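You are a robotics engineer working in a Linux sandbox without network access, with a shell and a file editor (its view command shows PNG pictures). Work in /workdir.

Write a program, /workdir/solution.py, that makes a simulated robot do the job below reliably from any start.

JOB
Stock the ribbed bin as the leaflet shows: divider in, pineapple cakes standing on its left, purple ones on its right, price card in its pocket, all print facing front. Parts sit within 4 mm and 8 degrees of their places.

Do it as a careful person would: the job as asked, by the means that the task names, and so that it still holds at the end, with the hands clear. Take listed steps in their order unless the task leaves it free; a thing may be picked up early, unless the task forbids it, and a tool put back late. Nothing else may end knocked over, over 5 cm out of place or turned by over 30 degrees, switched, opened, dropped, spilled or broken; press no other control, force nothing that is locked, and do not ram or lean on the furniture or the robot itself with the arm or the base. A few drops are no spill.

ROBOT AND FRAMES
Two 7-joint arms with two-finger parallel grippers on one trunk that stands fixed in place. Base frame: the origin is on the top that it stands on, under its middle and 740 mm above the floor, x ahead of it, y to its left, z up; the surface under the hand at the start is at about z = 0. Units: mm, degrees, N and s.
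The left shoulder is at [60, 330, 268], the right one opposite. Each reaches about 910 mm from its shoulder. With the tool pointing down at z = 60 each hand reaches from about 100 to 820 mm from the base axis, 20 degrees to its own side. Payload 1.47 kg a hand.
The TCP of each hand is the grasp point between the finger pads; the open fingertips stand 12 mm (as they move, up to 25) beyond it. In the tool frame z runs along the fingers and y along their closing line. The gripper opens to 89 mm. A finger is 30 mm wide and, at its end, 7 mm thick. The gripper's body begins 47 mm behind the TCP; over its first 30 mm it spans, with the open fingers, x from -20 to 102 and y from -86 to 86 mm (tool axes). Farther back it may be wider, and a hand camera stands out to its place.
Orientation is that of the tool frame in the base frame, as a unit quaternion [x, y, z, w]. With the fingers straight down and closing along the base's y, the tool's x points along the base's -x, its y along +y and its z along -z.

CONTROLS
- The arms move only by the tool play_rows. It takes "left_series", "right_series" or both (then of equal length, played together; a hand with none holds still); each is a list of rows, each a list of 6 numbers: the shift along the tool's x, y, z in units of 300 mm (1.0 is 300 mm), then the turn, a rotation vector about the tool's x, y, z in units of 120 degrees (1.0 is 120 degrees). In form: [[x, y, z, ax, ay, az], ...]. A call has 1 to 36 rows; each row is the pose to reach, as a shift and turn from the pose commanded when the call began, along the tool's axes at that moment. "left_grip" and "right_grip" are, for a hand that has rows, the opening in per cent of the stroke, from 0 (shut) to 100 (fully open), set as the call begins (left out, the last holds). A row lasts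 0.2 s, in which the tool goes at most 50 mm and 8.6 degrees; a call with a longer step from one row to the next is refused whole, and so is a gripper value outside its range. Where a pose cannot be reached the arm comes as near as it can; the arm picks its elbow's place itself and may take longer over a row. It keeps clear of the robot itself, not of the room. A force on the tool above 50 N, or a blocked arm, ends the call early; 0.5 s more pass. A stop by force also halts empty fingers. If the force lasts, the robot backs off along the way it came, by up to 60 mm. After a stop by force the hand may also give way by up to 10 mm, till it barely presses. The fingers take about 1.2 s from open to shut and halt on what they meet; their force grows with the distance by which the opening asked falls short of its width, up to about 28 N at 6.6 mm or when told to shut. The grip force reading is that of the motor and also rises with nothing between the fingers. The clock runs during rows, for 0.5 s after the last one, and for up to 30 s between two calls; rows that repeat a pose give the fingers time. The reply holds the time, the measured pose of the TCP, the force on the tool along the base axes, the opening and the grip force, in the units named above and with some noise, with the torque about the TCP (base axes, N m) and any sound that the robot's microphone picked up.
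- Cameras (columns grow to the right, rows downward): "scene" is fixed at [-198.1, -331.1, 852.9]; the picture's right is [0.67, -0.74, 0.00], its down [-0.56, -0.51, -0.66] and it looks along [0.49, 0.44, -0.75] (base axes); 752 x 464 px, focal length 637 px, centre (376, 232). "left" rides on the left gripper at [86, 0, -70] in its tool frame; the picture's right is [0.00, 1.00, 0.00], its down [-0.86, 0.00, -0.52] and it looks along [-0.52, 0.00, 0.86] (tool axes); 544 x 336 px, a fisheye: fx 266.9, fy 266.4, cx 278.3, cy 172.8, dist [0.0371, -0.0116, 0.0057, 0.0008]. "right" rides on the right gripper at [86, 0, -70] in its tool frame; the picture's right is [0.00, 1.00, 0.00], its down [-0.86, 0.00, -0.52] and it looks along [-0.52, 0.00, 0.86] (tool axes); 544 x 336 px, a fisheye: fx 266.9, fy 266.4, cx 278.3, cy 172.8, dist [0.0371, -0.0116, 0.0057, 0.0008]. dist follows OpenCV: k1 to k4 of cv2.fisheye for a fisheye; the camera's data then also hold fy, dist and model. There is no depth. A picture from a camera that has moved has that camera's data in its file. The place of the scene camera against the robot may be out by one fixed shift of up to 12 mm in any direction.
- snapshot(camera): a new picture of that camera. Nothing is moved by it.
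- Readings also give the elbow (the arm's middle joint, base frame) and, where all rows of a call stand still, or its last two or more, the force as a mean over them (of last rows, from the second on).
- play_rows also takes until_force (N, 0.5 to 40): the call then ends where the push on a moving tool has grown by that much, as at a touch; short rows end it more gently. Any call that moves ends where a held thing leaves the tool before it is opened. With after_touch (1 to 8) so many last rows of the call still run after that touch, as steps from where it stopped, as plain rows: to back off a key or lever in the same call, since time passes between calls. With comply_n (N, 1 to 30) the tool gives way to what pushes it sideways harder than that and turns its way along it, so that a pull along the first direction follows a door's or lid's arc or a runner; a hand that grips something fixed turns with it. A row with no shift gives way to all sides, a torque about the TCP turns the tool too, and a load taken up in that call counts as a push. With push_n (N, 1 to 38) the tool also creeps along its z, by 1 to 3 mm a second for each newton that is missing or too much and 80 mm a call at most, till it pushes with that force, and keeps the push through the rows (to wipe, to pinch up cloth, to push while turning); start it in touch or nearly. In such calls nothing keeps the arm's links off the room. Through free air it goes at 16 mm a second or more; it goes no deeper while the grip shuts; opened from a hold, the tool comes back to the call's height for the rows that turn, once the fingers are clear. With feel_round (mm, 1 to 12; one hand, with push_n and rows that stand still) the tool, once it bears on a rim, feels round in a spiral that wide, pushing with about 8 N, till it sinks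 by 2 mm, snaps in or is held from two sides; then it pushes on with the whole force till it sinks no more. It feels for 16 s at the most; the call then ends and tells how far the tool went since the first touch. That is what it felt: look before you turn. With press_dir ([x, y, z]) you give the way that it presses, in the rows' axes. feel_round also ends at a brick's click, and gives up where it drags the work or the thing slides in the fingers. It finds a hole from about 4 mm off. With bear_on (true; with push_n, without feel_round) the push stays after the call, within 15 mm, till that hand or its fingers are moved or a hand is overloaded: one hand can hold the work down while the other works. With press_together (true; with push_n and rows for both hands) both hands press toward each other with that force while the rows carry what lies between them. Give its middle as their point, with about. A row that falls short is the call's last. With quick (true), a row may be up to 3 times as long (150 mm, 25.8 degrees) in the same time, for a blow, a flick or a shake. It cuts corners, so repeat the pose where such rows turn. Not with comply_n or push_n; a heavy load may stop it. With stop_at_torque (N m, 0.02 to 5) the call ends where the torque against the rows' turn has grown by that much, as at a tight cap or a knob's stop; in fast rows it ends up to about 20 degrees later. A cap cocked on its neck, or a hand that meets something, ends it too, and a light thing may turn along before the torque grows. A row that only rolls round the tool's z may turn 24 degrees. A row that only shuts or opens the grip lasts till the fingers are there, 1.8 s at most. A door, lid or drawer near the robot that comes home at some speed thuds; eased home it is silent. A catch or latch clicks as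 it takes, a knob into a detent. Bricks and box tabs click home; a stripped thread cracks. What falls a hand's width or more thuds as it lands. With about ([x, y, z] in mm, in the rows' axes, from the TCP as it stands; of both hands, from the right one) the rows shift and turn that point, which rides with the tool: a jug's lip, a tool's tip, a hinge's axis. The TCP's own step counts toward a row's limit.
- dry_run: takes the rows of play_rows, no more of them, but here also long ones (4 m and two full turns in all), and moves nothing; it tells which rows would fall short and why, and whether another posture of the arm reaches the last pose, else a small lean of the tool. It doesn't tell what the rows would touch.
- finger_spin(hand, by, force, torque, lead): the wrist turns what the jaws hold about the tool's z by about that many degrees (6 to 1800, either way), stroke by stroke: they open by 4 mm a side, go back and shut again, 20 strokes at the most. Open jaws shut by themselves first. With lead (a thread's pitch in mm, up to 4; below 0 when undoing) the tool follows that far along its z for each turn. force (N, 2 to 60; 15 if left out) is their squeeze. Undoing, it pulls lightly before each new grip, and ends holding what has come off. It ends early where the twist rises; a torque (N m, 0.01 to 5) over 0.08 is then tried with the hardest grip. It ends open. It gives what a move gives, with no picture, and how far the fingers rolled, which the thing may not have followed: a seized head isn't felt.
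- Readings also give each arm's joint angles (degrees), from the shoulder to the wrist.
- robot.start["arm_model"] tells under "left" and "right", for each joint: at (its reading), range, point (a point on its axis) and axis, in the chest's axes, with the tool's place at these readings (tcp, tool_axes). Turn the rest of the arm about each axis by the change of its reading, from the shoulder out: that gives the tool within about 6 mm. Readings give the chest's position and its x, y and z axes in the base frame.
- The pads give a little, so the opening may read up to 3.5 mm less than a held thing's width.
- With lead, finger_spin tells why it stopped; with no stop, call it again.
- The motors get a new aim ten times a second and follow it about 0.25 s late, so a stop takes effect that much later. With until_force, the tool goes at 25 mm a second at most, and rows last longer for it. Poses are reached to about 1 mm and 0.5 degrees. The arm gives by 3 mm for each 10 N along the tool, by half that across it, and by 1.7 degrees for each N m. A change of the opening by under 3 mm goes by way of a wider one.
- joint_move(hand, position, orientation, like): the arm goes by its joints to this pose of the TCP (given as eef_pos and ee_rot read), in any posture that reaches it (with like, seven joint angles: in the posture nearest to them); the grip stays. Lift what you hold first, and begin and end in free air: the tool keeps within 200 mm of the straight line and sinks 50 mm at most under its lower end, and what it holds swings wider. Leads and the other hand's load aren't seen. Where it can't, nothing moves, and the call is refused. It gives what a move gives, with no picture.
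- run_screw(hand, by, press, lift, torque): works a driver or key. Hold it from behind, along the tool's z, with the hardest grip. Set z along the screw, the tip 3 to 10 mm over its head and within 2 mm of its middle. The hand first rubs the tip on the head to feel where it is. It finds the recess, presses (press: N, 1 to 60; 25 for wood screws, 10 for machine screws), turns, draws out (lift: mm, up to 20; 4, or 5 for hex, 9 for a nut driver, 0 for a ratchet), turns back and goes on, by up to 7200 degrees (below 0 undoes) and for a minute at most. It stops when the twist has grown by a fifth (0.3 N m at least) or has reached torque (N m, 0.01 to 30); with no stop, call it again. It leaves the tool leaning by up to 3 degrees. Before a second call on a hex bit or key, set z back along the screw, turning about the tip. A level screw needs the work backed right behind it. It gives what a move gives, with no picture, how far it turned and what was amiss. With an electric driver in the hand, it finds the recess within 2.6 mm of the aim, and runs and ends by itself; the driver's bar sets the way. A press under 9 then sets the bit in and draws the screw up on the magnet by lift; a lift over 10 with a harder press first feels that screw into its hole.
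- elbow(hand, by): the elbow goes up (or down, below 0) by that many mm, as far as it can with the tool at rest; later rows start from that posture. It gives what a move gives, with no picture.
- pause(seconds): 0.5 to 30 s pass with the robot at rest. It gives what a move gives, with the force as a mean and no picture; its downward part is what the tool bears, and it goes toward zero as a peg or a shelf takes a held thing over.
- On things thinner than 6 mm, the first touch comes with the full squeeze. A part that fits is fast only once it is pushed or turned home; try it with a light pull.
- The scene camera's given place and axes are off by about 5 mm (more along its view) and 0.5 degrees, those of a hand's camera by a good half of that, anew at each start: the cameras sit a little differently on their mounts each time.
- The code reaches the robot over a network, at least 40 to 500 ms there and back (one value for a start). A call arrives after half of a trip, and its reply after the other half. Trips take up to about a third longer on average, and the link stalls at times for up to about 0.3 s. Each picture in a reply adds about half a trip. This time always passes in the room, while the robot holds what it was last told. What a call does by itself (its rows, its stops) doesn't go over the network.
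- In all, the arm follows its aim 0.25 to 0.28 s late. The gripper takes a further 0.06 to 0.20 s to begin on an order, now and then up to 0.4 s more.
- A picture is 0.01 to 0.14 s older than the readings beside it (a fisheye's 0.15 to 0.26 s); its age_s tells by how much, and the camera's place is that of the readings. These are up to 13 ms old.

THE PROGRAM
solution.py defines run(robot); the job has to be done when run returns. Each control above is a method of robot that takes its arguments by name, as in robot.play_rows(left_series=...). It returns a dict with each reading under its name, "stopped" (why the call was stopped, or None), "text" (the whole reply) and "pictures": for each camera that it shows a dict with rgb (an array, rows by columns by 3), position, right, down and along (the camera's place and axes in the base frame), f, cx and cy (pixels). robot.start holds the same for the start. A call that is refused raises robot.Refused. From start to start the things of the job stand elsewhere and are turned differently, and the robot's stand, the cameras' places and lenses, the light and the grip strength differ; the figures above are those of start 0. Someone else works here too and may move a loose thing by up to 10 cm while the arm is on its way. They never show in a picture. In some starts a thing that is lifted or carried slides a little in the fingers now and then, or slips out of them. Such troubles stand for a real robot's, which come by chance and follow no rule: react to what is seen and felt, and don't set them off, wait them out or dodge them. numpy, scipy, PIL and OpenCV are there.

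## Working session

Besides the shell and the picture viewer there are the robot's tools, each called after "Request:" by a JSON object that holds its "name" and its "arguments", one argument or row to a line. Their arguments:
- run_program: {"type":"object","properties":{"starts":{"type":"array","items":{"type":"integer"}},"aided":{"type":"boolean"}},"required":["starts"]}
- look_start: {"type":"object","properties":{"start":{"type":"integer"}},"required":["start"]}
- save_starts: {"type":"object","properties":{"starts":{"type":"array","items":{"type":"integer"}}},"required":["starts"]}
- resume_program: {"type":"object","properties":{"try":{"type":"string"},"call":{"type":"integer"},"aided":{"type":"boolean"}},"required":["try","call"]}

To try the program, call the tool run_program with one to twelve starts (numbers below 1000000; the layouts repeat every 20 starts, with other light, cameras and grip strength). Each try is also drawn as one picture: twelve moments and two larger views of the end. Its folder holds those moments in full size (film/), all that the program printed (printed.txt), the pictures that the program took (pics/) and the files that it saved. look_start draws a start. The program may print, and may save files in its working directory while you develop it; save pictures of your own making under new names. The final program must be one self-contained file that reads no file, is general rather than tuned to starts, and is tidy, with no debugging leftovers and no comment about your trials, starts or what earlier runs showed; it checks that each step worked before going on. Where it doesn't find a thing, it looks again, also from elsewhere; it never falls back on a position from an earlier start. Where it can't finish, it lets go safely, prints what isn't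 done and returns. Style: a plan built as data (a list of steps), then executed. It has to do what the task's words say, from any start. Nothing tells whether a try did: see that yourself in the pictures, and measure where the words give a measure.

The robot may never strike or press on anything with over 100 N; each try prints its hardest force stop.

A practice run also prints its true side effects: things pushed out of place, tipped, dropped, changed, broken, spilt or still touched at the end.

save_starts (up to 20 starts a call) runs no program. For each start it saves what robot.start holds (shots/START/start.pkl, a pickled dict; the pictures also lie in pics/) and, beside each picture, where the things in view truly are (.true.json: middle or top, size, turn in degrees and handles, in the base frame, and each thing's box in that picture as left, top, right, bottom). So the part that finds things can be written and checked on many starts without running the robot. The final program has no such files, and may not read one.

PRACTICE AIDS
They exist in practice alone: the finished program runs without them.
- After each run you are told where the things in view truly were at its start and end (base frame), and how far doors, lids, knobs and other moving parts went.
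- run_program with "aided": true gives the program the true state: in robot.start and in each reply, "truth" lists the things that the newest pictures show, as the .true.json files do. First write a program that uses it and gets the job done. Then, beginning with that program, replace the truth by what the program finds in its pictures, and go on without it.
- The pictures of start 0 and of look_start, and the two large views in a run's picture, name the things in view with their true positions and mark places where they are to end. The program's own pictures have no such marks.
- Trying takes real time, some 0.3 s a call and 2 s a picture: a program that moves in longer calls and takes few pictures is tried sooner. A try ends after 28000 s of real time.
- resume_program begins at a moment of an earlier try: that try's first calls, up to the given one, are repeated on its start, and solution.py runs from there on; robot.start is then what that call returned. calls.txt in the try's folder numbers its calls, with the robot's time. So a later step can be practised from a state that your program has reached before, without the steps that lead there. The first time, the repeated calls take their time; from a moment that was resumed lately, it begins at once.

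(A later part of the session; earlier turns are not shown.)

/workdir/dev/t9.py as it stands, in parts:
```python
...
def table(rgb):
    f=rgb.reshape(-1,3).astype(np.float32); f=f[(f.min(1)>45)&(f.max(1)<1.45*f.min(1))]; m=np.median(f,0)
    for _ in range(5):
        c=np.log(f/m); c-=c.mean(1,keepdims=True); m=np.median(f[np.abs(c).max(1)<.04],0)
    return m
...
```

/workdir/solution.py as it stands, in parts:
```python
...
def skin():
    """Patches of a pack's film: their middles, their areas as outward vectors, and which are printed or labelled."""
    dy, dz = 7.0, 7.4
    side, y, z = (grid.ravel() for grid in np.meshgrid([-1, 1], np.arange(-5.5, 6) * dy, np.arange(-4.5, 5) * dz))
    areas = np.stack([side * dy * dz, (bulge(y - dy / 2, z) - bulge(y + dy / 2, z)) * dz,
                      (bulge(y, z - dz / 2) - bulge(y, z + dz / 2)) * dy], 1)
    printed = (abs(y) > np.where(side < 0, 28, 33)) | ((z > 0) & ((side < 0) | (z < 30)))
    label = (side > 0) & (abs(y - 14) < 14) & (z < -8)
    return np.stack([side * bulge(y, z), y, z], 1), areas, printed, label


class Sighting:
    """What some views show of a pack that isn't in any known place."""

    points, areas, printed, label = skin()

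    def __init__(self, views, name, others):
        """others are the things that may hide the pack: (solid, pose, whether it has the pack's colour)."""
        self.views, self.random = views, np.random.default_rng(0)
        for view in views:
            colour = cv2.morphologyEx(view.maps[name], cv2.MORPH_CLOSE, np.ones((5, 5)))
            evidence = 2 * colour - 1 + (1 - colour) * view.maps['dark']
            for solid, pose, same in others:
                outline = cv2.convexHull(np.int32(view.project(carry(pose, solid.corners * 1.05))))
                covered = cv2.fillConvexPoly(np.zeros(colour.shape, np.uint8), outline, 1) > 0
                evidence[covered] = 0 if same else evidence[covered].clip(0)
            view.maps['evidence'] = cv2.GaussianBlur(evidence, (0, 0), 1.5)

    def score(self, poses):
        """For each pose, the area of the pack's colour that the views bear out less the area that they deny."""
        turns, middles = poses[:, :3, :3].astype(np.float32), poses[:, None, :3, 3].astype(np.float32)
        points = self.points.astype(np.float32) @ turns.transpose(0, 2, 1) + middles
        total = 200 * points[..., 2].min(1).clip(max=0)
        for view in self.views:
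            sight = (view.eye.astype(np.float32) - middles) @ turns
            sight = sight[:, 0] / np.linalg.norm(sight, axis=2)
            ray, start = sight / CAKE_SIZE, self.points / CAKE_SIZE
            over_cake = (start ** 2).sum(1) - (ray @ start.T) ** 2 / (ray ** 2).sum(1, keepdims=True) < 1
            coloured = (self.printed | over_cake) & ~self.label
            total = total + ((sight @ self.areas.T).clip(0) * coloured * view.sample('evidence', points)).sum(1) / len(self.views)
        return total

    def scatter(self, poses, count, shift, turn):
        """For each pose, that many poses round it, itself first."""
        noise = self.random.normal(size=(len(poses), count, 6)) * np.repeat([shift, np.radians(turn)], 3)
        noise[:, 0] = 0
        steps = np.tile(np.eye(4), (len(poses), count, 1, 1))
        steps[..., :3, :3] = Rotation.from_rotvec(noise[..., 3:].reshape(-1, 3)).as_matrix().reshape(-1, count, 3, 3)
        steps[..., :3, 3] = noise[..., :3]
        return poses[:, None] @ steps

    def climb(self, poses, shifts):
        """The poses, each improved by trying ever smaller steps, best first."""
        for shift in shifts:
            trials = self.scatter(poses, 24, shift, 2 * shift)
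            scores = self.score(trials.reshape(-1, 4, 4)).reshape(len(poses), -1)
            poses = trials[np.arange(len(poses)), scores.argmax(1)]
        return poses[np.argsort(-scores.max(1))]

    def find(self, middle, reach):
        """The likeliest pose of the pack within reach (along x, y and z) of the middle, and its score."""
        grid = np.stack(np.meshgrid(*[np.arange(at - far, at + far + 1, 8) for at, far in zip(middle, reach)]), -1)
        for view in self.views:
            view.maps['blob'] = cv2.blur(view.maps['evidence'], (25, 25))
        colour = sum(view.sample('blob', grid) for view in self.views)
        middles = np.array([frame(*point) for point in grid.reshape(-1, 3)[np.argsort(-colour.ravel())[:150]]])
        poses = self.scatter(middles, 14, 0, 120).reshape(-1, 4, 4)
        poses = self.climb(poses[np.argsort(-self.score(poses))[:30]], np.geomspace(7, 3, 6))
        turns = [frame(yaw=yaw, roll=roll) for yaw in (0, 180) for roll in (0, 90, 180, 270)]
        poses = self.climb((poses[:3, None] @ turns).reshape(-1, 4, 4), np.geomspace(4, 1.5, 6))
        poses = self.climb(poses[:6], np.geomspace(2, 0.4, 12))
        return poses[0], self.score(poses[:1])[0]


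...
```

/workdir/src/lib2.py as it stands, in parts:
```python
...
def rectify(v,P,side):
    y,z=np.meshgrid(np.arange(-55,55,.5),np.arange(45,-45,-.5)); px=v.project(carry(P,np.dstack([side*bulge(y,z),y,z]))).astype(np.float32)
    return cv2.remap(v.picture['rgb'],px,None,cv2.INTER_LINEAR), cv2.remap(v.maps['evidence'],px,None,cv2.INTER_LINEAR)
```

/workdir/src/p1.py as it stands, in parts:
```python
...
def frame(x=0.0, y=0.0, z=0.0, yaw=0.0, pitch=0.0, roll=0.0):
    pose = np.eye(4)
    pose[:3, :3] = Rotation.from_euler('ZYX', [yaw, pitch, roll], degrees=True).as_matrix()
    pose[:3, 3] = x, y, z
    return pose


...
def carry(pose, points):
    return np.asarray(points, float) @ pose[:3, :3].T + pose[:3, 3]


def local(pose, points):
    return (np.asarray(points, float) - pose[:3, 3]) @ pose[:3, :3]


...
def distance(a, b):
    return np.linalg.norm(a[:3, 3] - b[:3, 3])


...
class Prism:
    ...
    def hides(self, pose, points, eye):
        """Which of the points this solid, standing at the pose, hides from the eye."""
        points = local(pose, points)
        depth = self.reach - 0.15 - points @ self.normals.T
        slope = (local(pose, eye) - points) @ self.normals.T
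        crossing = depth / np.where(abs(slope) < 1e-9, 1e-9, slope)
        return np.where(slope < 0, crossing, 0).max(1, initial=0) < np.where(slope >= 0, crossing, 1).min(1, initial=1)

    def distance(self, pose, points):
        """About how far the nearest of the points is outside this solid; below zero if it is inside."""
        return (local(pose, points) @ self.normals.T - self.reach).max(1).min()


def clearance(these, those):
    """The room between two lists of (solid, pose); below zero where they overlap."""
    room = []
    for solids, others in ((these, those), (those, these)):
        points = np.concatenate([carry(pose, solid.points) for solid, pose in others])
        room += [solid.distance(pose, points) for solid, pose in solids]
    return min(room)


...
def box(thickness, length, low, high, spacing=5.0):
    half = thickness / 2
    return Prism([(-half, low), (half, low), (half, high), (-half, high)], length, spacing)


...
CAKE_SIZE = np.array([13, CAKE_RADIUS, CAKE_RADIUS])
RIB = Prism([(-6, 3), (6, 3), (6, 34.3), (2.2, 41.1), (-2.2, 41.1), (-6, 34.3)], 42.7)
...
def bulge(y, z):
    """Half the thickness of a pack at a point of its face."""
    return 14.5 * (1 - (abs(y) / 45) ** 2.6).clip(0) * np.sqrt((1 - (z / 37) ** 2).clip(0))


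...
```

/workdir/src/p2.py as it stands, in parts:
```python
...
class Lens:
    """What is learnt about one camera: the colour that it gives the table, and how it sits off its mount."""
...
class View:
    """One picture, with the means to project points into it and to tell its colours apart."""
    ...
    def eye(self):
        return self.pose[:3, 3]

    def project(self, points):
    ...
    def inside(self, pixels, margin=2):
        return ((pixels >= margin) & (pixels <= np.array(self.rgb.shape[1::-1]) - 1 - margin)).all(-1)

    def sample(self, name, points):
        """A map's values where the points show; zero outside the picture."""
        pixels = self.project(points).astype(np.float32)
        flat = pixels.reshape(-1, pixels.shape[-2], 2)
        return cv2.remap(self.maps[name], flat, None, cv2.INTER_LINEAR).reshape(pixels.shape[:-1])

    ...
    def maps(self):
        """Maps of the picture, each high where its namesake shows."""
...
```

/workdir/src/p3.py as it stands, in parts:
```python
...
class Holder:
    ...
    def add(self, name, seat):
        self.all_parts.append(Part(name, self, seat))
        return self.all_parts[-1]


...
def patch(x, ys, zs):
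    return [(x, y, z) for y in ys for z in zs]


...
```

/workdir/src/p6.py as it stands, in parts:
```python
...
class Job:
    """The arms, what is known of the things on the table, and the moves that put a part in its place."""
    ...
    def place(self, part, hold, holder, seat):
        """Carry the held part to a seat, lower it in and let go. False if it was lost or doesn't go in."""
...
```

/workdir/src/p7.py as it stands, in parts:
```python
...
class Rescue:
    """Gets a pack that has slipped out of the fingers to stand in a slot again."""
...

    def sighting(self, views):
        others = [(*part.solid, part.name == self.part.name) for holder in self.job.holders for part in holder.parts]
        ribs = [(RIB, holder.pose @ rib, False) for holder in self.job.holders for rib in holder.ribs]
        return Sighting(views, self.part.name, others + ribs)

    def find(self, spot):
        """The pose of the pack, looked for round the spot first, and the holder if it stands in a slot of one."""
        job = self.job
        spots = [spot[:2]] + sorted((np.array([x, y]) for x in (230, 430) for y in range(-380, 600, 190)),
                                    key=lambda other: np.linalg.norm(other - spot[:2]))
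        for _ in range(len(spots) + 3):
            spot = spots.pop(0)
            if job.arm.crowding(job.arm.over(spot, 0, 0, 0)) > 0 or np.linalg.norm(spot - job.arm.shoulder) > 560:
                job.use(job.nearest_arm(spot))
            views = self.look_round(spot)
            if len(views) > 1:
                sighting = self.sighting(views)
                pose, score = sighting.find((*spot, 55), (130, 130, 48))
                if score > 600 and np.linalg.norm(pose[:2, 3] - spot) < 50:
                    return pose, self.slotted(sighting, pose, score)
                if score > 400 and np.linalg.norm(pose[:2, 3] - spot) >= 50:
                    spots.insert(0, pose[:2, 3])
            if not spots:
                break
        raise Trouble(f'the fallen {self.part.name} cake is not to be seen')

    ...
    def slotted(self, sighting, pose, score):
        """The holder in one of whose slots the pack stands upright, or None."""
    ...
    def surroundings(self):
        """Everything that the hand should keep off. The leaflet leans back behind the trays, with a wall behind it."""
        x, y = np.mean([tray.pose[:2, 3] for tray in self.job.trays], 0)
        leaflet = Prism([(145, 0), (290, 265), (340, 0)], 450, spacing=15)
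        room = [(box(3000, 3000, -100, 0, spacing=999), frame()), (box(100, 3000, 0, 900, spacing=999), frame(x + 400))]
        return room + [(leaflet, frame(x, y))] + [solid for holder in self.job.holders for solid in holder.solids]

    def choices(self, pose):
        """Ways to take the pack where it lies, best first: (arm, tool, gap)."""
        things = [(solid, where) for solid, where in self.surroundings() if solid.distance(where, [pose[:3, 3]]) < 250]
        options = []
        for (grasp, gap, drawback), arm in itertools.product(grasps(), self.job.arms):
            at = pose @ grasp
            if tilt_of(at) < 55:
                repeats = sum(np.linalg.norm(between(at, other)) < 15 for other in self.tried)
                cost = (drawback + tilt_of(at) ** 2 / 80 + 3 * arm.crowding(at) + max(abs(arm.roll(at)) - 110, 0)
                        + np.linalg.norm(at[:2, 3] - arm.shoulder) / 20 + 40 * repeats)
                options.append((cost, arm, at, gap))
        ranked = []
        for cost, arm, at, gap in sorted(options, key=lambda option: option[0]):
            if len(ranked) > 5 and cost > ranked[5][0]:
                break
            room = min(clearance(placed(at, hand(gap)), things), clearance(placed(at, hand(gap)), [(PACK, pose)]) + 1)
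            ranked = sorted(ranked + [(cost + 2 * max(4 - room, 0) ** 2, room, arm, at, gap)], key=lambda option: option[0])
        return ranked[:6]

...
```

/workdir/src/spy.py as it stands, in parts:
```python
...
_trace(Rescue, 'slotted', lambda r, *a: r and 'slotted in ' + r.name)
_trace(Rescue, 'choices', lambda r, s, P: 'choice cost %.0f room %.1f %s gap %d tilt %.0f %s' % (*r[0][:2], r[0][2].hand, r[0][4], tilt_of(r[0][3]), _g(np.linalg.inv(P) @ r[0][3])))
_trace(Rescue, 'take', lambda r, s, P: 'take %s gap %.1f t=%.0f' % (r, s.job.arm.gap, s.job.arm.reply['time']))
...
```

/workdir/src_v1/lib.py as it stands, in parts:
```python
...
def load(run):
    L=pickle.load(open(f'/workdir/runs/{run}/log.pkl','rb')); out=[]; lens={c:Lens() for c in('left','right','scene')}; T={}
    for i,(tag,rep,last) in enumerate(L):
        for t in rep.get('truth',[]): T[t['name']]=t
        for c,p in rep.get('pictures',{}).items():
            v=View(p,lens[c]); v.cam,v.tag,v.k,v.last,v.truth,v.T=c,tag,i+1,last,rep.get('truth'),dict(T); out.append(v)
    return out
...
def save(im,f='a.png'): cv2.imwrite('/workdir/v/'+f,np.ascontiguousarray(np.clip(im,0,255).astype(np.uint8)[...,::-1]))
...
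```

```bash
cd /workdir/src; cp -r /workdir/src /workdir/src_v2 2>/dev/null; rm -rf /workdir/src_v2/cases; python - <<'E'
import re
s=open('p1.py').read()
s=s.replace('''    def distance(self, pose, points):
        """About how far the nearest of the points is outside this solid; below zero if it is inside."""
        return (local(pose, points) @ self.normals.T - self.reach).max(1).min()
''','''    def distances(self, pose, points):
        """About how far the points are outside this solid; below zero inside it."""
        return (local(pose, points) @ self.normals.T - self.reach).max(-1)
''').replace("room += [solid.distance(pose, points) for solid, pose in solids]","room += [solid.distances(pose, points).min() for solid, pose in solids]")
open('p1.py','w').write(s)
s=open('p7.py').read()
s=s.replace("if solid.distance(where, [pose[:3, 3]]) < 250]","if solid.distances(where, pose[:3, 3]) < 250]")
open('p7.py','w').write(s)
E
cat > p4.py <<'E'


# ---------------------------------------------------------------- finding a fallen pack

def skin():
    """Patches of a pack's film: their middles, their areas as outward vectors, and which are printed or labelled."""
    dy, dz = 7.0, 7.4
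    side, y, z = (grid.ravel() for grid in np.meshgrid([-1, 1], np.arange(-5.5, 6) * dy, np.arange(-4.5, 5) * dz))
    areas = np.stack([side * dy * dz, (bulge(y - dy / 2, z) - bulge(y + dy / 2, z)) * dz,
                      (bulge(y, z - dz / 2) - bulge(y, z + dz / 2)) * dy], 1)
    printed = (abs(y) > np.where(side < 0, 28, 33)) | ((z > 0) & ((side < 0) | (z < 30)))
    label = (side > 0) & (abs(y - 14) < 14) & (z < -8)
    return np.stack([side * bulge(y, z), y, z], 1), areas, printed, label


class Space:
    """The room that some solids leave for a pack, tabled round a point."""

    cell = 5.0
    core = np.array(patch(0, np.linspace(-46, 46, 9), np.linspace(-35, 35, 7)))

    def __init__(self, solids, middle, reach):
        self.origin = np.subtract(middle, reach)
        steps = [np.arange(0, 2 * far + self.cell, self.cell) for far in reach]
        grid = self.origin + np.stack(np.meshgrid(*steps, indexing='ij'), -1)
        self.table = np.full(grid.shape[:3], 60.0)
        for solid, pose in solids:
            corners = (carry(pose, solid.corners) - self.origin) / self.cell
            near = tuple(slice(max(int(low) - 12, 0), max(int(high) + 13, 0))
                         for low, high in zip(corners.min(0), corners.max(0)))
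            self.table[near] = np.minimum(self.table[near], solid.distances(pose, grid[near]))

    def room(self, poses):
        """For each pose of a pack, the room round each point of its core; below zero where it is in a solid."""
        points = self.core @ poses[:, :3, :3].transpose(0, 2, 1) + poses[:, None, :3, 3]
        cells = ((points - self.origin) / self.cell).transpose(2, 0, 1)
        return map_coordinates(self.table, cells, order=1, mode='nearest') - bulge(*self.core.T[1:])


class Sighting:
    """What some views show of a pack that isn't in any known place."""

    points, areas, printed, label = skin()

    def __init__(self, views, name, others, space):
        """others are the things that may hide the pack: (solid, pose, whether it has the pack's colour)."""
        self.views, self.space, self.random = views, space, np.random.default_rng(0)
        for view in views:
            colour = cv2.morphologyEx(view.maps[name], cv2.MORPH_CLOSE, np.ones((5, 5)))
            evidence = 2 * colour - 1 + (1 - colour) * view.maps['dark']
            for solid, pose, same in others:
                outline = cv2.convexHull(np.int32(view.project(carry(pose, solid.corners * 1.05))))
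                covered = cv2.fillConvexPoly(np.zeros(colour.shape, np.uint8), outline, 1) > 0
                evidence[covered] = 0 if same else evidence[covered].clip(0)
            view.maps['evidence'] = cv2.GaussianBlur(evidence, (0, 0), 1.5)

    def score(self, poses):
        """For each pose, the area of the pack's colour that the views bear out less the area that they deny."""
        turns, middles = poses[:, :3, :3].astype(np.float32), poses[:, None, :3, 3].astype(np.float32)
        points = self.points.astype(np.float32) @ turns.transpose(0, 2, 1) + middles
        total = 10 * (self.space.room(poses) + 3).clip(max=0).sum(1)
        for view in self.views:
            sight = ((view.eye.astype(np.float32) - middles) @ turns)[:, 0]
            far = np.linalg.norm(sight, axis=1)
            sight /= far[:, None]
            ray, start = sight / CAKE_SIZE, self.points / CAKE_SIZE
            over_cake = (start ** 2).sum(1) - (ray @ start.T) ** 2 / (ray ** 2).sum(1, keepdims=True) < 1
            shown = (sight @ self.areas.T).clip(0) * ((self.printed | over_cake) & ~self.label)
            total += (shown * view.sample('evidence', points)).sum(1) * (230 / far) ** 2 / len(self.views)
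        return total

    def scatter(self, poses, count, shift, turn):
        """For each pose, that many poses round it, itself first."""
        noise = self.random.normal(size=(len(poses), count, 6)) * np.repeat([shift, np.radians(turn)], 3)
        noise[:, 0] = 0
        steps = np.tile(np.eye(4), (len(poses), count, 1, 1))
        steps[..., :3, :3] = Rotation.from_rotvec(noise[..., 3:].reshape(-1, 3)).as_matrix().reshape(-1, count, 3, 3)
        steps[..., :3, 3] = noise[..., :3]
        return poses[:, None] @ steps

    def climb(self, poses, shifts):
        """The poses, each improved by trying ever smaller steps, best first."""
        for shift in shifts:
            trials = self.scatter(poses, 24, shift, 2 * shift)
            scores = self.score(trials.reshape(-1, 4, 4)).reshape(len(poses), -1)
            poses = trials[np.arange(len(poses)), scores.argmax(1)]
        return poses[np.argsort(-scores.max(1))]

    def find(self, middle, reach):
        """The likeliest pose of the pack within reach (along x, y and z) of the middle, and its score."""
        grid = np.stack(np.meshgrid(*[np.arange(at - far, at + far + 1, 8) for at, far in zip(middle, reach)]), -1)
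        for view in self.views:
            view.maps['blob'] = cv2.blur(view.maps['evidence'], (25, 25))
        colour = sum(view.sample('blob', grid) for view in self.views)
        middles = np.array([frame(*point) for point in grid.reshape(-1, 3)[np.argsort(-colour.ravel())[:300]]])
        poses = self.scatter(middles, 20, 0, 120).reshape(-1, 4, 4)
        poses = self.climb(poses[np.argsort(-self.score(poses))[:40]], np.geomspace(7, 3, 6))
        turns = [frame(yaw=yaw, roll=roll) for yaw in (0, 180) for roll in (0, 90, 180, 270)]
        poses = self.climb((poses[:4, None] @ turns).reshape(-1, 4, 4), np.geomspace(4, 1.5, 6))
        poses = self.climb(poses[:6], np.geomspace(2, 0.4, 12))
        return poses[0], self.score(poses[:1])[0]
E
python - <<'E'
s=open('/workdir/src/p7.py').read()
s=s.replace('''    def sighting(self, views):
''','''    def sighting(self, views, middle, reach):
''').replace("return Sighting(views, self.part.name, others + ribs)","return Sighting(views, self.part.name, others + ribs, Space(self.surroundings(), middle, np.add(reach, 60)))")
open('/workdir/src/p7.py','w').write(s)
E
cat > lib3.py <<'E'
exec(open('/workdir/src/lib2.py').read())
class FakeRobot:
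    def __init__(s,reply): s.start=reply
def restore(c):
    job=Job(FakeRobot(c['reply'])); H={h.name:h for h in job.holders}
    for n,p in c['holders'].items(): H[n].pose=p
    for n,h,seat,done in c['parts']: H[h].add(n,seat).done=done
    job.arm=next(a for a in job.arms if a.hand==c['arm'])
    return job,Rescue(job,c['name']),[View(p,Lens(t,m,True)) for p,t,m in c['views']]
def cases(run): return pickle.load(open(glob.glob(f'/workdir/src/cases/{run}*.pkl')[0],'rb'))
def truth_of(c,job):
    T=[t for t in c['truth'] or [] if c['name'] in t['name']]
    known=[p.pose[:3,3] for p in job.parts if p.name==c['name']]+[np.zeros(3)+999]
    T=[t for t in T if min(np.linalg.norm(k-t['centre']) for k in known)>12]
    return T[0] if T else None
def crop(v,im,P,sc,half=70):
    u=np.int32(v.project(P[None,:3,3])[0]*sc); h=int(half*sc); im=np.pad(im,((h*4,h*4),(h*4,h*4),(0,0))); u=u.clip(-2*h,np.array(im.shape[1::-1])-6*h)+4*h
    return im[u[1]-h:u[1]+h,u[0]-h:u[0]+h]
def _q(P): return '%s n%s top%s' % (P[:3, 3].round().astype(int).tolist(), P[:3, 0].round(2).tolist(), P[:3, 2].round(2).tolist())
def _g(G): return 'None' if G is None else 'at%s z%s y%s x%s' % (G[:3, 3].round().astype(int).tolist(), *[G[:3, i].round(2).tolist() for i in (2, 1, 0)])
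E
cat > t26.py <<'E'
exec(open('/workdir/src/lib3.py').read())
ims=[]
for run,i in [a.split(':') for a in sys.argv[1:]]:
    c=cases(run)[int(i)]; job,res,V=restore(c); t0=time.time(); s=res.sighting(V,*c['args'][:2]); t1=time.time(); P,sc=s.find(*c['args'][:2]); t=truth_of(c,job)
    print(run,i,_q(P),'tilt %.0f'%np.degrees(np.arccos(abs(P[2,0]))),'score %.0f room %.1f'%(sc,s.space.room(P[None]).min()),t and (t['centre'],t['yaw'],t['tilt']),'%.1f %.1f'%(t1-t0,time.time()-t1),(h:=res.slotted(s,P,sc)) and h.name)
    V=(V+V)[:4]
    ims+=[crop(v,outline(v,P,1.6),P,1.6) for v in V]+[crop(v,cv2.resize(np.dstack([v.maps['evidence']*127+128]*3),None,fx=1.6,fy=1.6),P,1.6) for v in V]
save(grid(ims,8))
E
python t26.py 021_start410:0 021_start411:0 021_start411:2 021_start412:0 021_start413:0 021_start413:2
```

```text
021_start410 0 [258, -66, 21] n[0.09, -0.52, -0.85] top[0.11, -0.85, 0.52] tilt 32 score 3211 room -2.8 ([258.0, -66.0, 25.0], -172.0, 27) 0.4 2.2 None
021_start411 0 [309, 115, 108] n[0.99, 0.15, -0.05] top[0.14, -0.7, 0.7] tilt 87 score 2628 room 1.6 ([309.0, 115.0, 105.0], -84.0, 88) 0.4 2.2 None
021_start411 2 [273, 272, 69] n[0.7, -0.17, 0.69] top[0.72, 0.15, -0.68] tilt 46 score 1607 room -2.1 ([286.0, 273.0, 45.0], 90.0, 93) 0.3 2.1 None
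021_start412 0 [304, 253, 25] n[-0.03, -0.46, 0.89] top[-0.04, 0.89, 0.46] tilt 27 score 2134 room -4.9 ([303.0, 250.0, 25.0], -177.0, 152) 0.4 2.1 None
021_start413 0 [383, -1, 80] n[0.69, -0.27, -0.68] top[0.13, 0.96, -0.26] tilt 47 score 1758 room -1.9 ([370.0, 5.0, 54.0], 165.0, 73) 0.4 1.7 None
021_start413 2 [386, -1, 80] n[-0.51, 0.09, 0.86] top[-0.85, -0.19, -0.48] tilt 31 score 1586 room -3.8 ([366.0, 4.0, 51.0], -175.0, 78) 0.3 1.7 None
```

View /workdir/v/a.png

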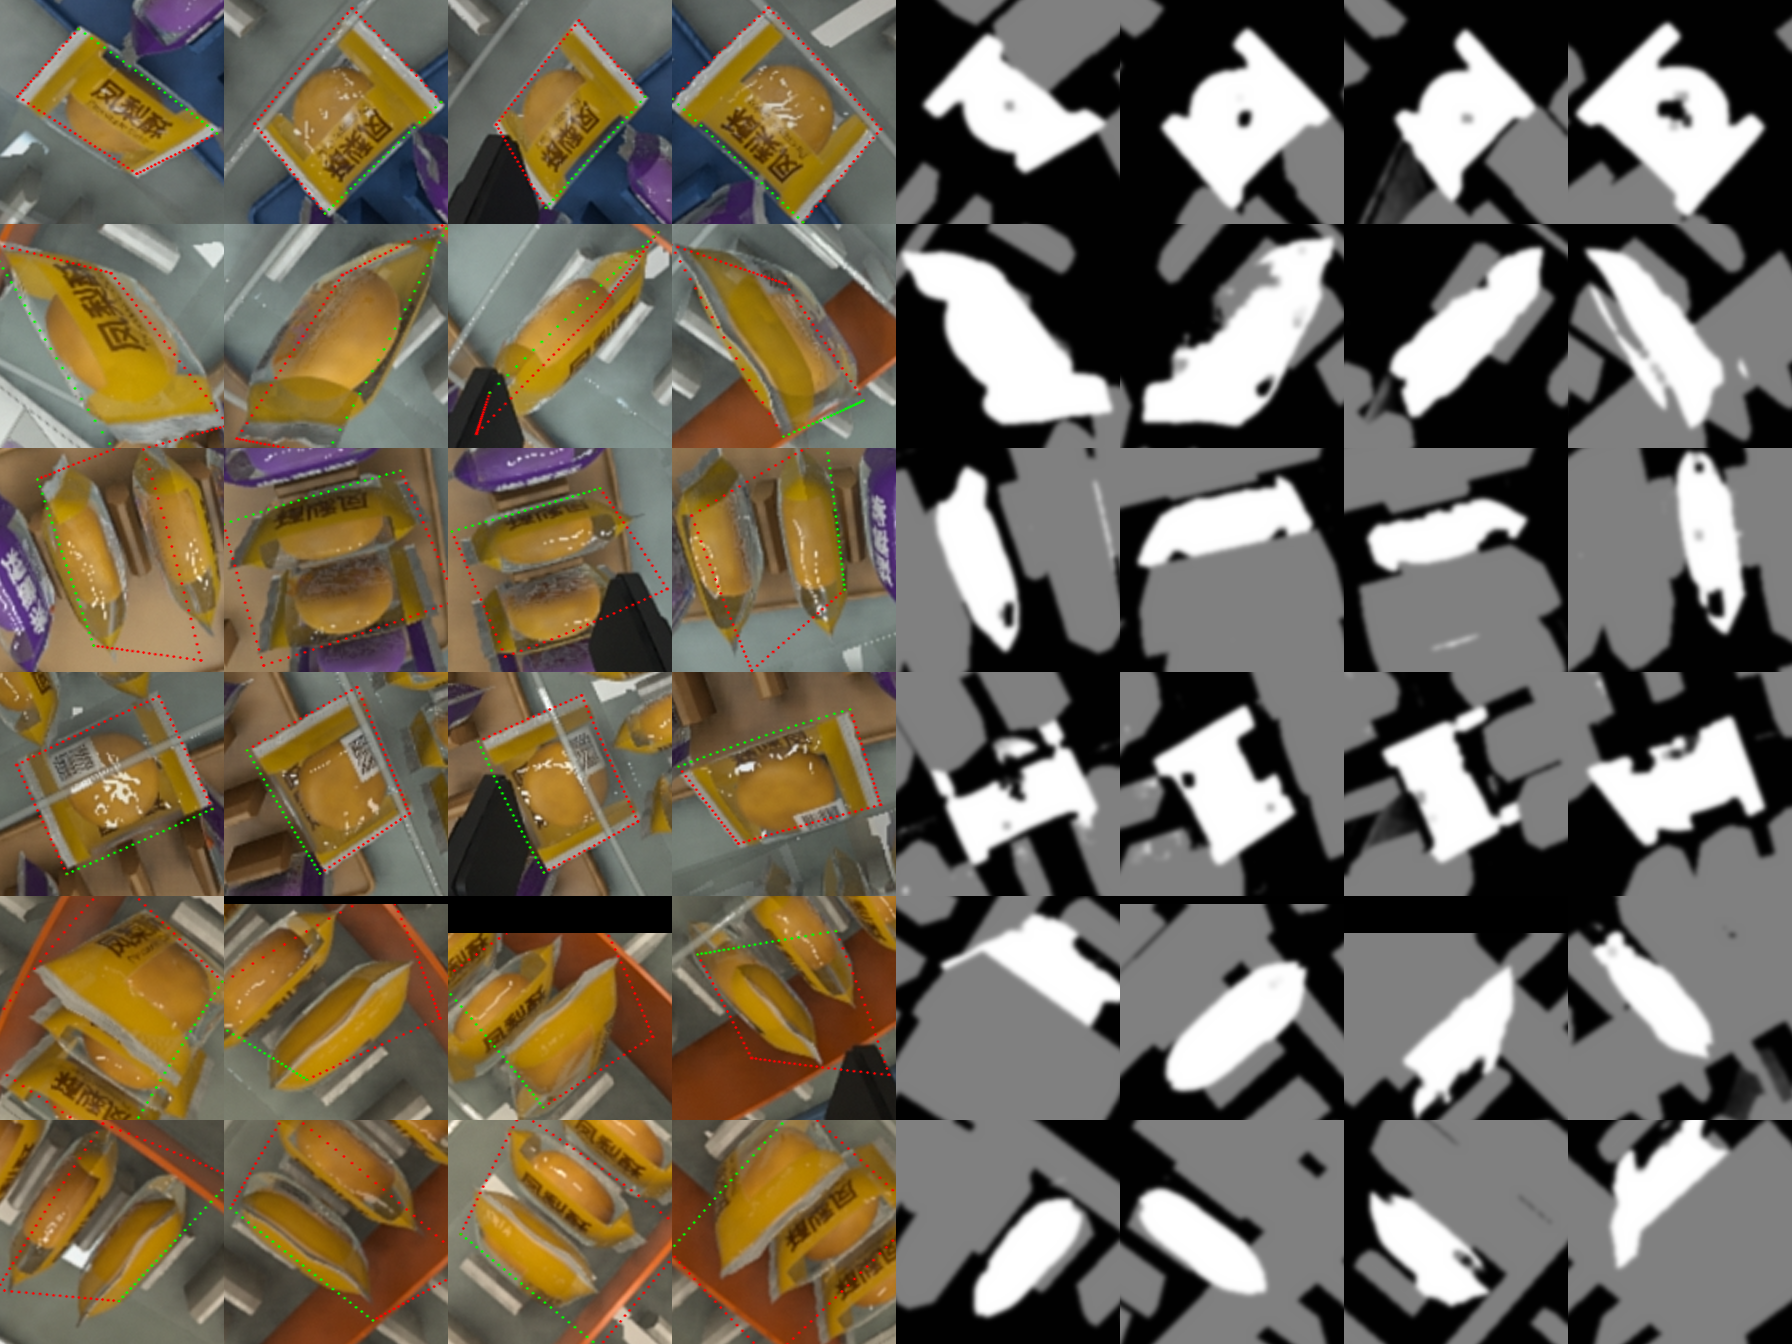

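```bash
cd /workdir/src; python - <<'E'
s=open('p1.py').read()
s=s.replace("return np.where(slope < 0, crossing, 0).max(1, initial=0) < np.where(slope >= 0, crossing, 1).min(1, initial=1)",
"return np.where(slope < 0, crossing, 0).max(-1, initial=0) < np.where(slope >= 0, crossing, 1).min(-1, initial=1)")
open('p1.py','w').write(s)
s=open('p4.py').read()
a=s.index('class Space:'); b=s.index('    def scatter(')
s=s[:a]+'''class Space:
    """The room that solids leave round a point, and what they hide there, tabled on a grid."""

    cell = 5.0
    core = np.array(patch(0, np.linspace(-46, 46, 9), np.linspace(-35, 35, 7)))

    def __init__(self, solids, middle, reach):
        self.origin = middle - reach
        self.grid = self.origin + self.cell * np.moveaxis(np.indices(np.int32(np.ones(3) * 2 * reach / self.cell + 1)), 0, -1)
        self.distances = np.min([solid.distances(pose, self.grid) for solid, pose in near(solids, middle, 1.8 * np.max(reach))], 0)

    def hidden(self, solids, eye):
        return np.any([solid.hides(pose, self.grid, eye) for solid, pose in solids], 0).astype(np.float32)

    def read(self, table, points):
        return map_coordinates(table, np.moveaxis((points - self.origin) / self.cell, -1, 0), order=1, mode='nearest')

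    def room(self, poses):
        """For each pose of a pack, the room round each point of its core; below zero where it is in a solid."""
        points = self.core @ poses[:, :3, :3].transpose(0, 2, 1) + poses[:, None, :3, 3]
        return self.read(self.distances, points) - bulge(*self.core.T[1:])


def near(solids, point, reach):
    return [(solid, pose) for solid, pose in solids if solid.distances(pose, point) < reach]


class Sighting:
    """What some views show of a pack that isn't in any known place."""

    points, areas, printed, label = skin()

    def __init__(self, views, name, twins, middle, reach, opaque, solids):
        """twins are the packs of the same colour."""
        self.views, self.random = views, np.random.default_rng(0)
        for view in views:
            colour = cv2.morphologyEx(view.maps[name], cv2.MORPH_CLOSE, np.ones((5, 5)))
            evidence = 2 * colour - 1 + (1 - colour) * view.maps['dark']
            for solid, pose in twins:
                outline = cv2.convexHull(np.int32(view.project(carry(pose, solid.corners * 1.05))))
                covered = cv2.fillConvexPoly(np.zeros(colour.shape, np.uint8), outline, 1) > 0
                evidence[covered] = evidence[covered].clip(max=0)
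            view.maps['evidence'] = cv2.GaussianBlur(evidence, (0, 0), 1.5)
            view.maps['blob'] = cv2.blur(evidence.clip(0), (25, 25))
        grid = np.stack(np.meshgrid(*[np.arange(at - far, at + far + 1, 8) for at, far in zip(middle, reach)]), -1)
        colour = sum(np.sqrt(view.sample('blob', grid).clip(0)) for view in views)
        self.seeds = grid.reshape(-1, 3)[np.argsort(-colour.ravel())[:200]]
        self.space = Space(solids, self.seeds[0], 90)
        self.hidden = [self.space.hidden(near(opaque, self.seeds[0], 150) + [(box(1,1,0,1), frame())], view.eye) for view in views]

    def score(self, poses):
        """For each pose, the area of the pack's colour that the views bear out less the area that they deny."""
        turns, middles = poses[:, :3, :3].astype(np.float32), poses[:, None, :3, 3].astype(np.float32)
        points = self.points.astype(np.float32) @ turns.transpose(0, 2, 1) + middles
        total = 10 * (self.space.room(poses) + 3).clip(max=0).sum(1)
        for view, hidden in zip(self.views, self.hidden):
            sight = ((view.eye.astype(np.float32) - middles) @ turns)[:, 0]
            far = np.linalg.norm(sight, axis=1)
            sight /= far[:, None]
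            ray, start = sight / CAKE_SIZE, self.points / CAKE_SIZE
            over_cake = (start ** 2).sum(1) - (ray @ start.T) ** 2 / (ray ** 2).sum(1, keepdims=True) < 1
            coloured = (self.printed | over_cake) & ~self.label
            evidence = view.sample('evidence', points)
            denied = evidence.clip(max=0) * (1 - self.space.read(hidden, points))
            gain = np.where(coloured, evidence.clip(0) + denied, GAIN * evidence.clip(0) + LOSS * denied)
            total += ((sight @ self.areas.T).clip(0) * gain).sum(1) * (230 / far) ** 2 / len(self.views)
        return total

'''+s[b:]
a=s.index('    def find(self'); b=s.index("        poses = self.scatter(middles")
s=s[:a]+'''    def find(self):
        """The likeliest pose of the pack, and its score."""
        middles = np.array([frame(*point) for point in self.seeds])
'''+s[b:]+"\nGAIN, LOSS = 0.7, 0.15\n"
open('p4.py','w').write(s)
s=open('p7.py').read()
a=s.index('    def sighting('); b=s.index('    def find(self, spot)')
s=s[:a]+'''    def sighting(self, views, middle, reach):
        job = self.job
        opaque = [part.solid for part in job.parts if part.holder]
        opaque += [(RIB, holder.pose @ rib) for holder in job.holders for rib in holder.ribs]
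        twins = [part.solid for part in job.known(self.part.name)]
        return Sighting(views, self.part.name, twins, middle, reach, opaque, self.surroundings())

'''+s[b:]
open('p7.py','w').write(s)
E
sed -i "s/P,sc=s.find(\*c\['args'\]\[:2\])/P,sc=s.find()/" t26.py; python t26.py 021_start410:0 021_start411:0 021_start411:2 021_start412:0 021_start413:0 021_start413:2
```

```text
021_start410 0 [258, -66, 21] n[0.09, -0.54, -0.84] top[0.13, -0.83, 0.54] tilt 33 score 3211 room -3.2 ([258.0, -66.0, 25.0], -172.0, 27) 1.0 3.6 None
021_start411 0 [309, 115, 108] n[0.99, 0.14, -0.05] top[0.13, -0.71, 0.69] tilt 87 score 2330 room 1.9 ([309.0, 115.0, 105.0], -84.0, 88) 1.0 3.1 None
021_start411 2 [286, 273, 53] n[-1.0, -0.01, 0.02] top[0.02, 0.03, 1.0] tilt 89 score 1521 room 1.5 ([286.0, 273.0, 45.0], 90.0, 93) 0.7 2.8 brown tray
021_start412 0 [303, 253, 24] n[0.01, -0.46, 0.89] top[-0.04, 0.89, 0.46] tilt 27 score 2259 room -4.7 ([303.0, 250.0, 25.0], -177.0, 152) 0.8 2.6 None
021_start413 0 [371, 3, 56] n[-0.96, -0.08, 0.26] top[0.04, -0.99, -0.16] tilt 75 score 1446 room 0.4 ([370.0, 5.0, 54.0], 165.0, 73) 0.8 2.7 None
021_start413 2 [367, 7, 58] n[0.97, 0.07, -0.22] top[0.07, -1.0, -0.0] tilt 77 score 1047 room 1.9 ([366.0, 4.0, 51.0], -175.0, 78) 0.8 2.8 None
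```

View /workdir/v/a.png

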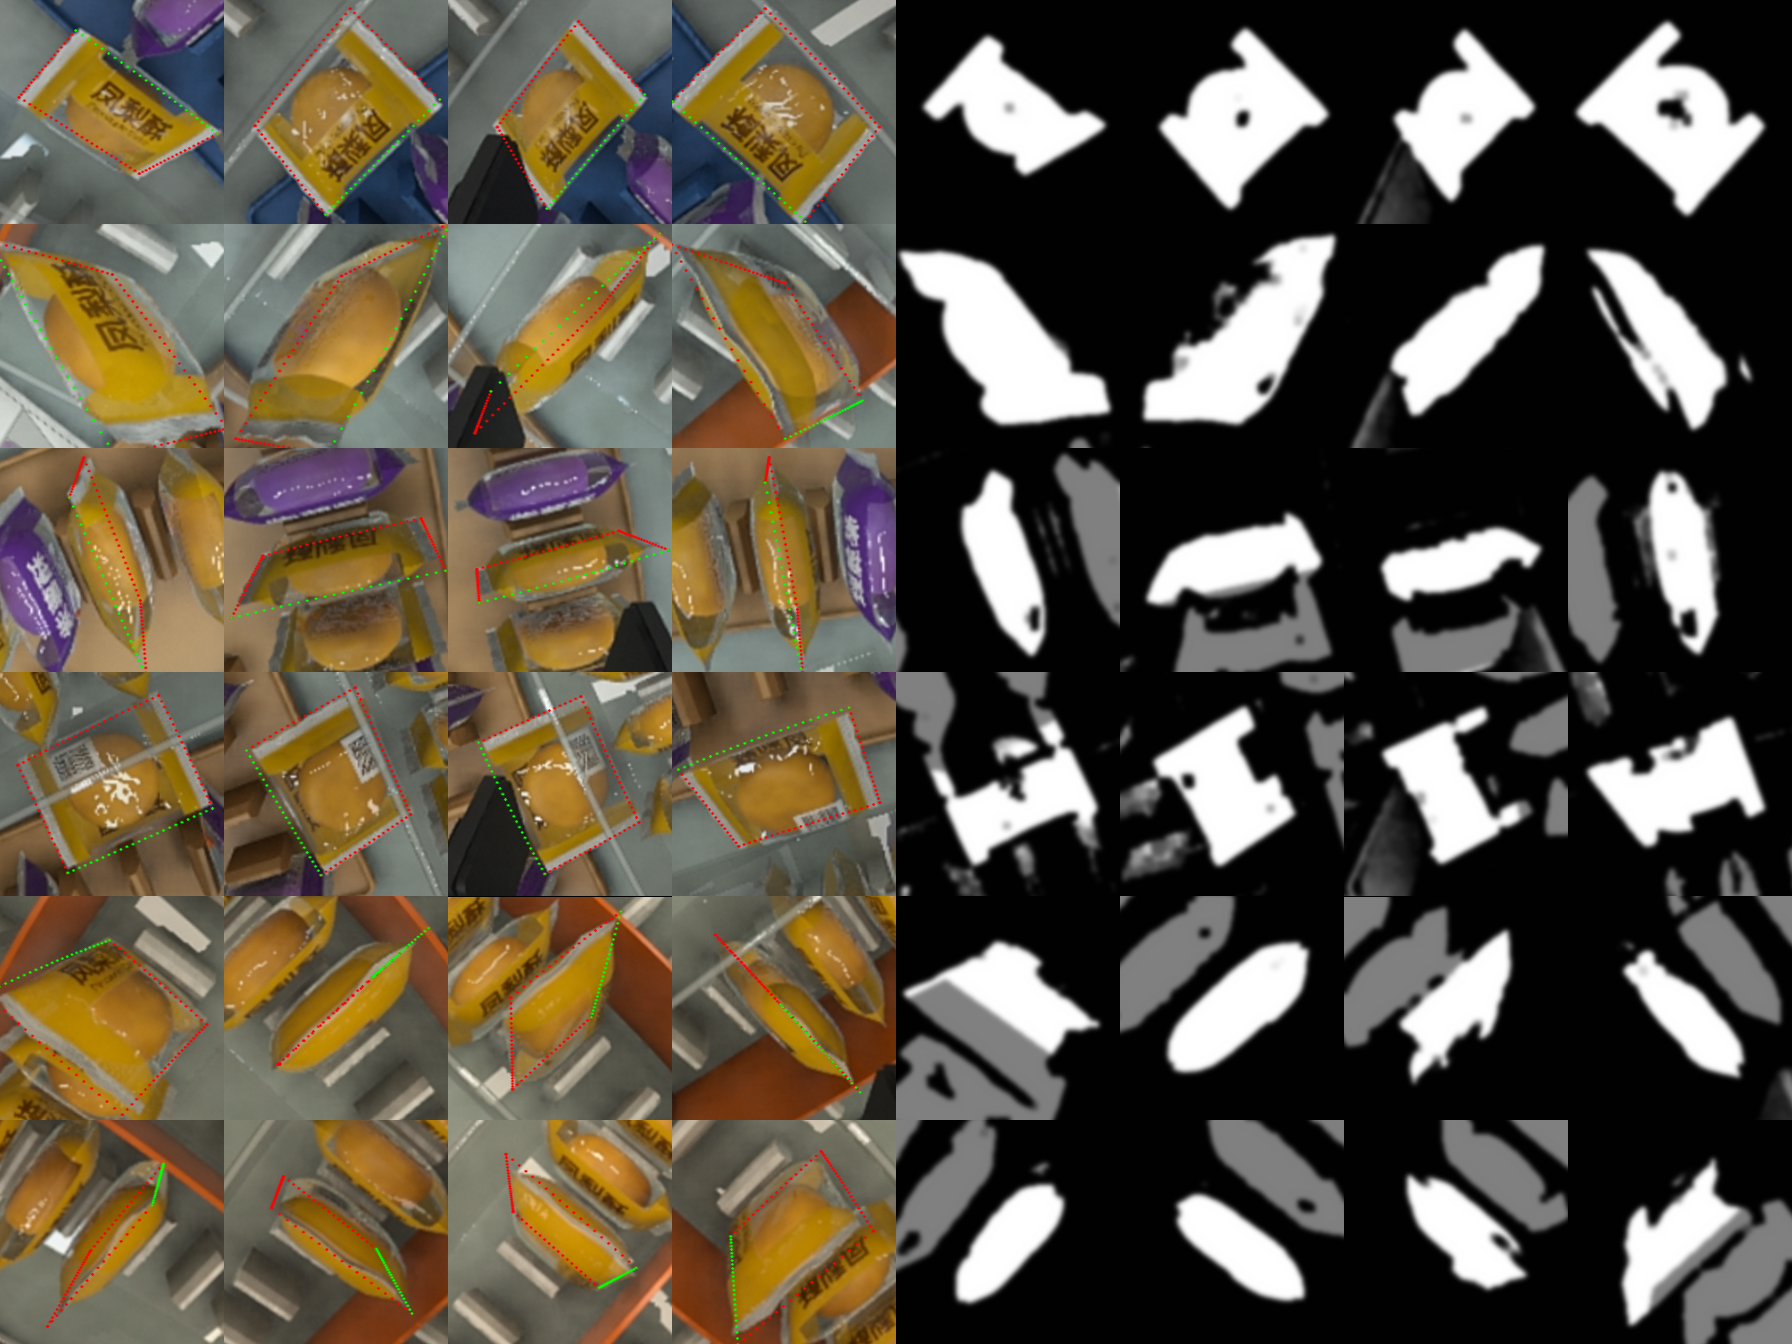

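```bash
cd /workdir/src; cat calls.py; python calls.py 021_start413 261 266; python calls.py 021_start410 84 97; sed -n 80,97p ../runs/021_start410/calls.txt | cut -c1-150
```

```text
exec(open('/workdir/src/lib2.py').read())
L=log(sys.argv[1]); a,b=int(sys.argv[2]),int(sys.argv[3])
for k,(name,tag,kw,r) in list(enumerate(L))[a:b]:
    h=kw.get('hand') or kw.get('camera') or ('left' if 'left_series' in kw else 'right')
    if name=='snapshot': print(k,tag,'snap',h); continue
    if 'refused' in r or name=='dry_run': print(k,tag,name,(r.get('refused') or r['text'])[:100]); continue
    R=Rotation.from_quat(r[h+'_ee_rot']).as_matrix()
    print(k,tag[-28:],h[0],'t%.0f'%r['time'],r[h+'_eef_pos'],'yaw %.0f'%(wrap(heading(R[:,1])-90)),'F',r[h+'_wrist_force'],'gap',r[h+'_finger_gap'],(r['stopped'] or '')[11:75],[l[:70] for l in r['text'].split('\n') if 'sound' in l or 'heard' in l] or '')
261 g.take.travel r t525 [342.4, -64.5, 199.8] yaw 152 F [-0.2, 0.0, -0.3] gap 87.8  
262 g.take.can_reach dry_run every row is in reach
263 g.take.move r t530 [343.6, -62.0, 113.3] yaw 152 F [0.2, 0.5, -0.3] gap 56.1  
264 g.take.move r t532 [350.2, -53.7, 95.9] yaw 152 F [0.7, 0.3, -0.2] gap 56.1 row 7 (right hand): the force on the tool passed its limit at 50 
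265 g.take.move r t534 [338.2, -70.7, 127.9] yaw 152 F [-0.5, -0.8, 0.3] gap 56.1  
84 find.look_round.look_from.look snap right
85 .look_round.look_from.travel r t134 [281.7, -68.6, 185.1] yaw -130 F [1.0, 0.0, -0.1] gap 88.1  
86 ok_round.look_from.look.move r t136 [281.7, -68.6, 185.1] yaw -130 F [-0.2, -0.4, 0.1] gap 88.1  
87 find.look_round.look_from.look snap right
88 .look_round.look_from.travel r t137 [327.4, -107.7, 185.4] yaw -130 F [-0.3, 0.1, 0.8] gap 88.1  
89 ok_round.look_from.look.move r t138 [327.6, -107.9, 185.0] yaw -130 F [0.3, -0.3, 0.5] gap 88.1  
90 find.look_round.look_from.look snap right
91 .look_round.look_from.travel r t141 [282.0, -69.3, 185.2] yaw -35 F [0.2, 0.4, 0.7] gap 88.1  
92 ok_round.look_from.look.move r t142 [281.9, -69.1, 185.4] yaw -35 F [-0.5, 0.2, 0.0] gap 88.1  
93 find.look_round.look_from.look snap right
94 g.take.travel joint_move it found no way there; nothing moved
95 g.take.travel.can_reach dry_run every row is in reach
96 g.take.travel.move r t158 [242.0, -136.3, 200.5] yaw 175 F [0.2, 0.4, -0.1] gap 88.1  
80 124.3 s play_rows
81 125.7 s play_rows
82 129.2 s joint_move
83 131.5 s play_rows
84 131.6 s snapshot
85 134.5 s joint_move
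86 135.6 s play_rows
87 135.7 s snapshot
88 137.4 s joint_move
89 138.4 s play_rows
90 138.6 s snapshot
91 140.8 s joint_move
92 141.8 s play_rows
93 142.0 s snapshot
94 149.1 s dry_run
95 157.9 s play_rows
96 158.8 s play_rows
97 158.9 s dry_run
```

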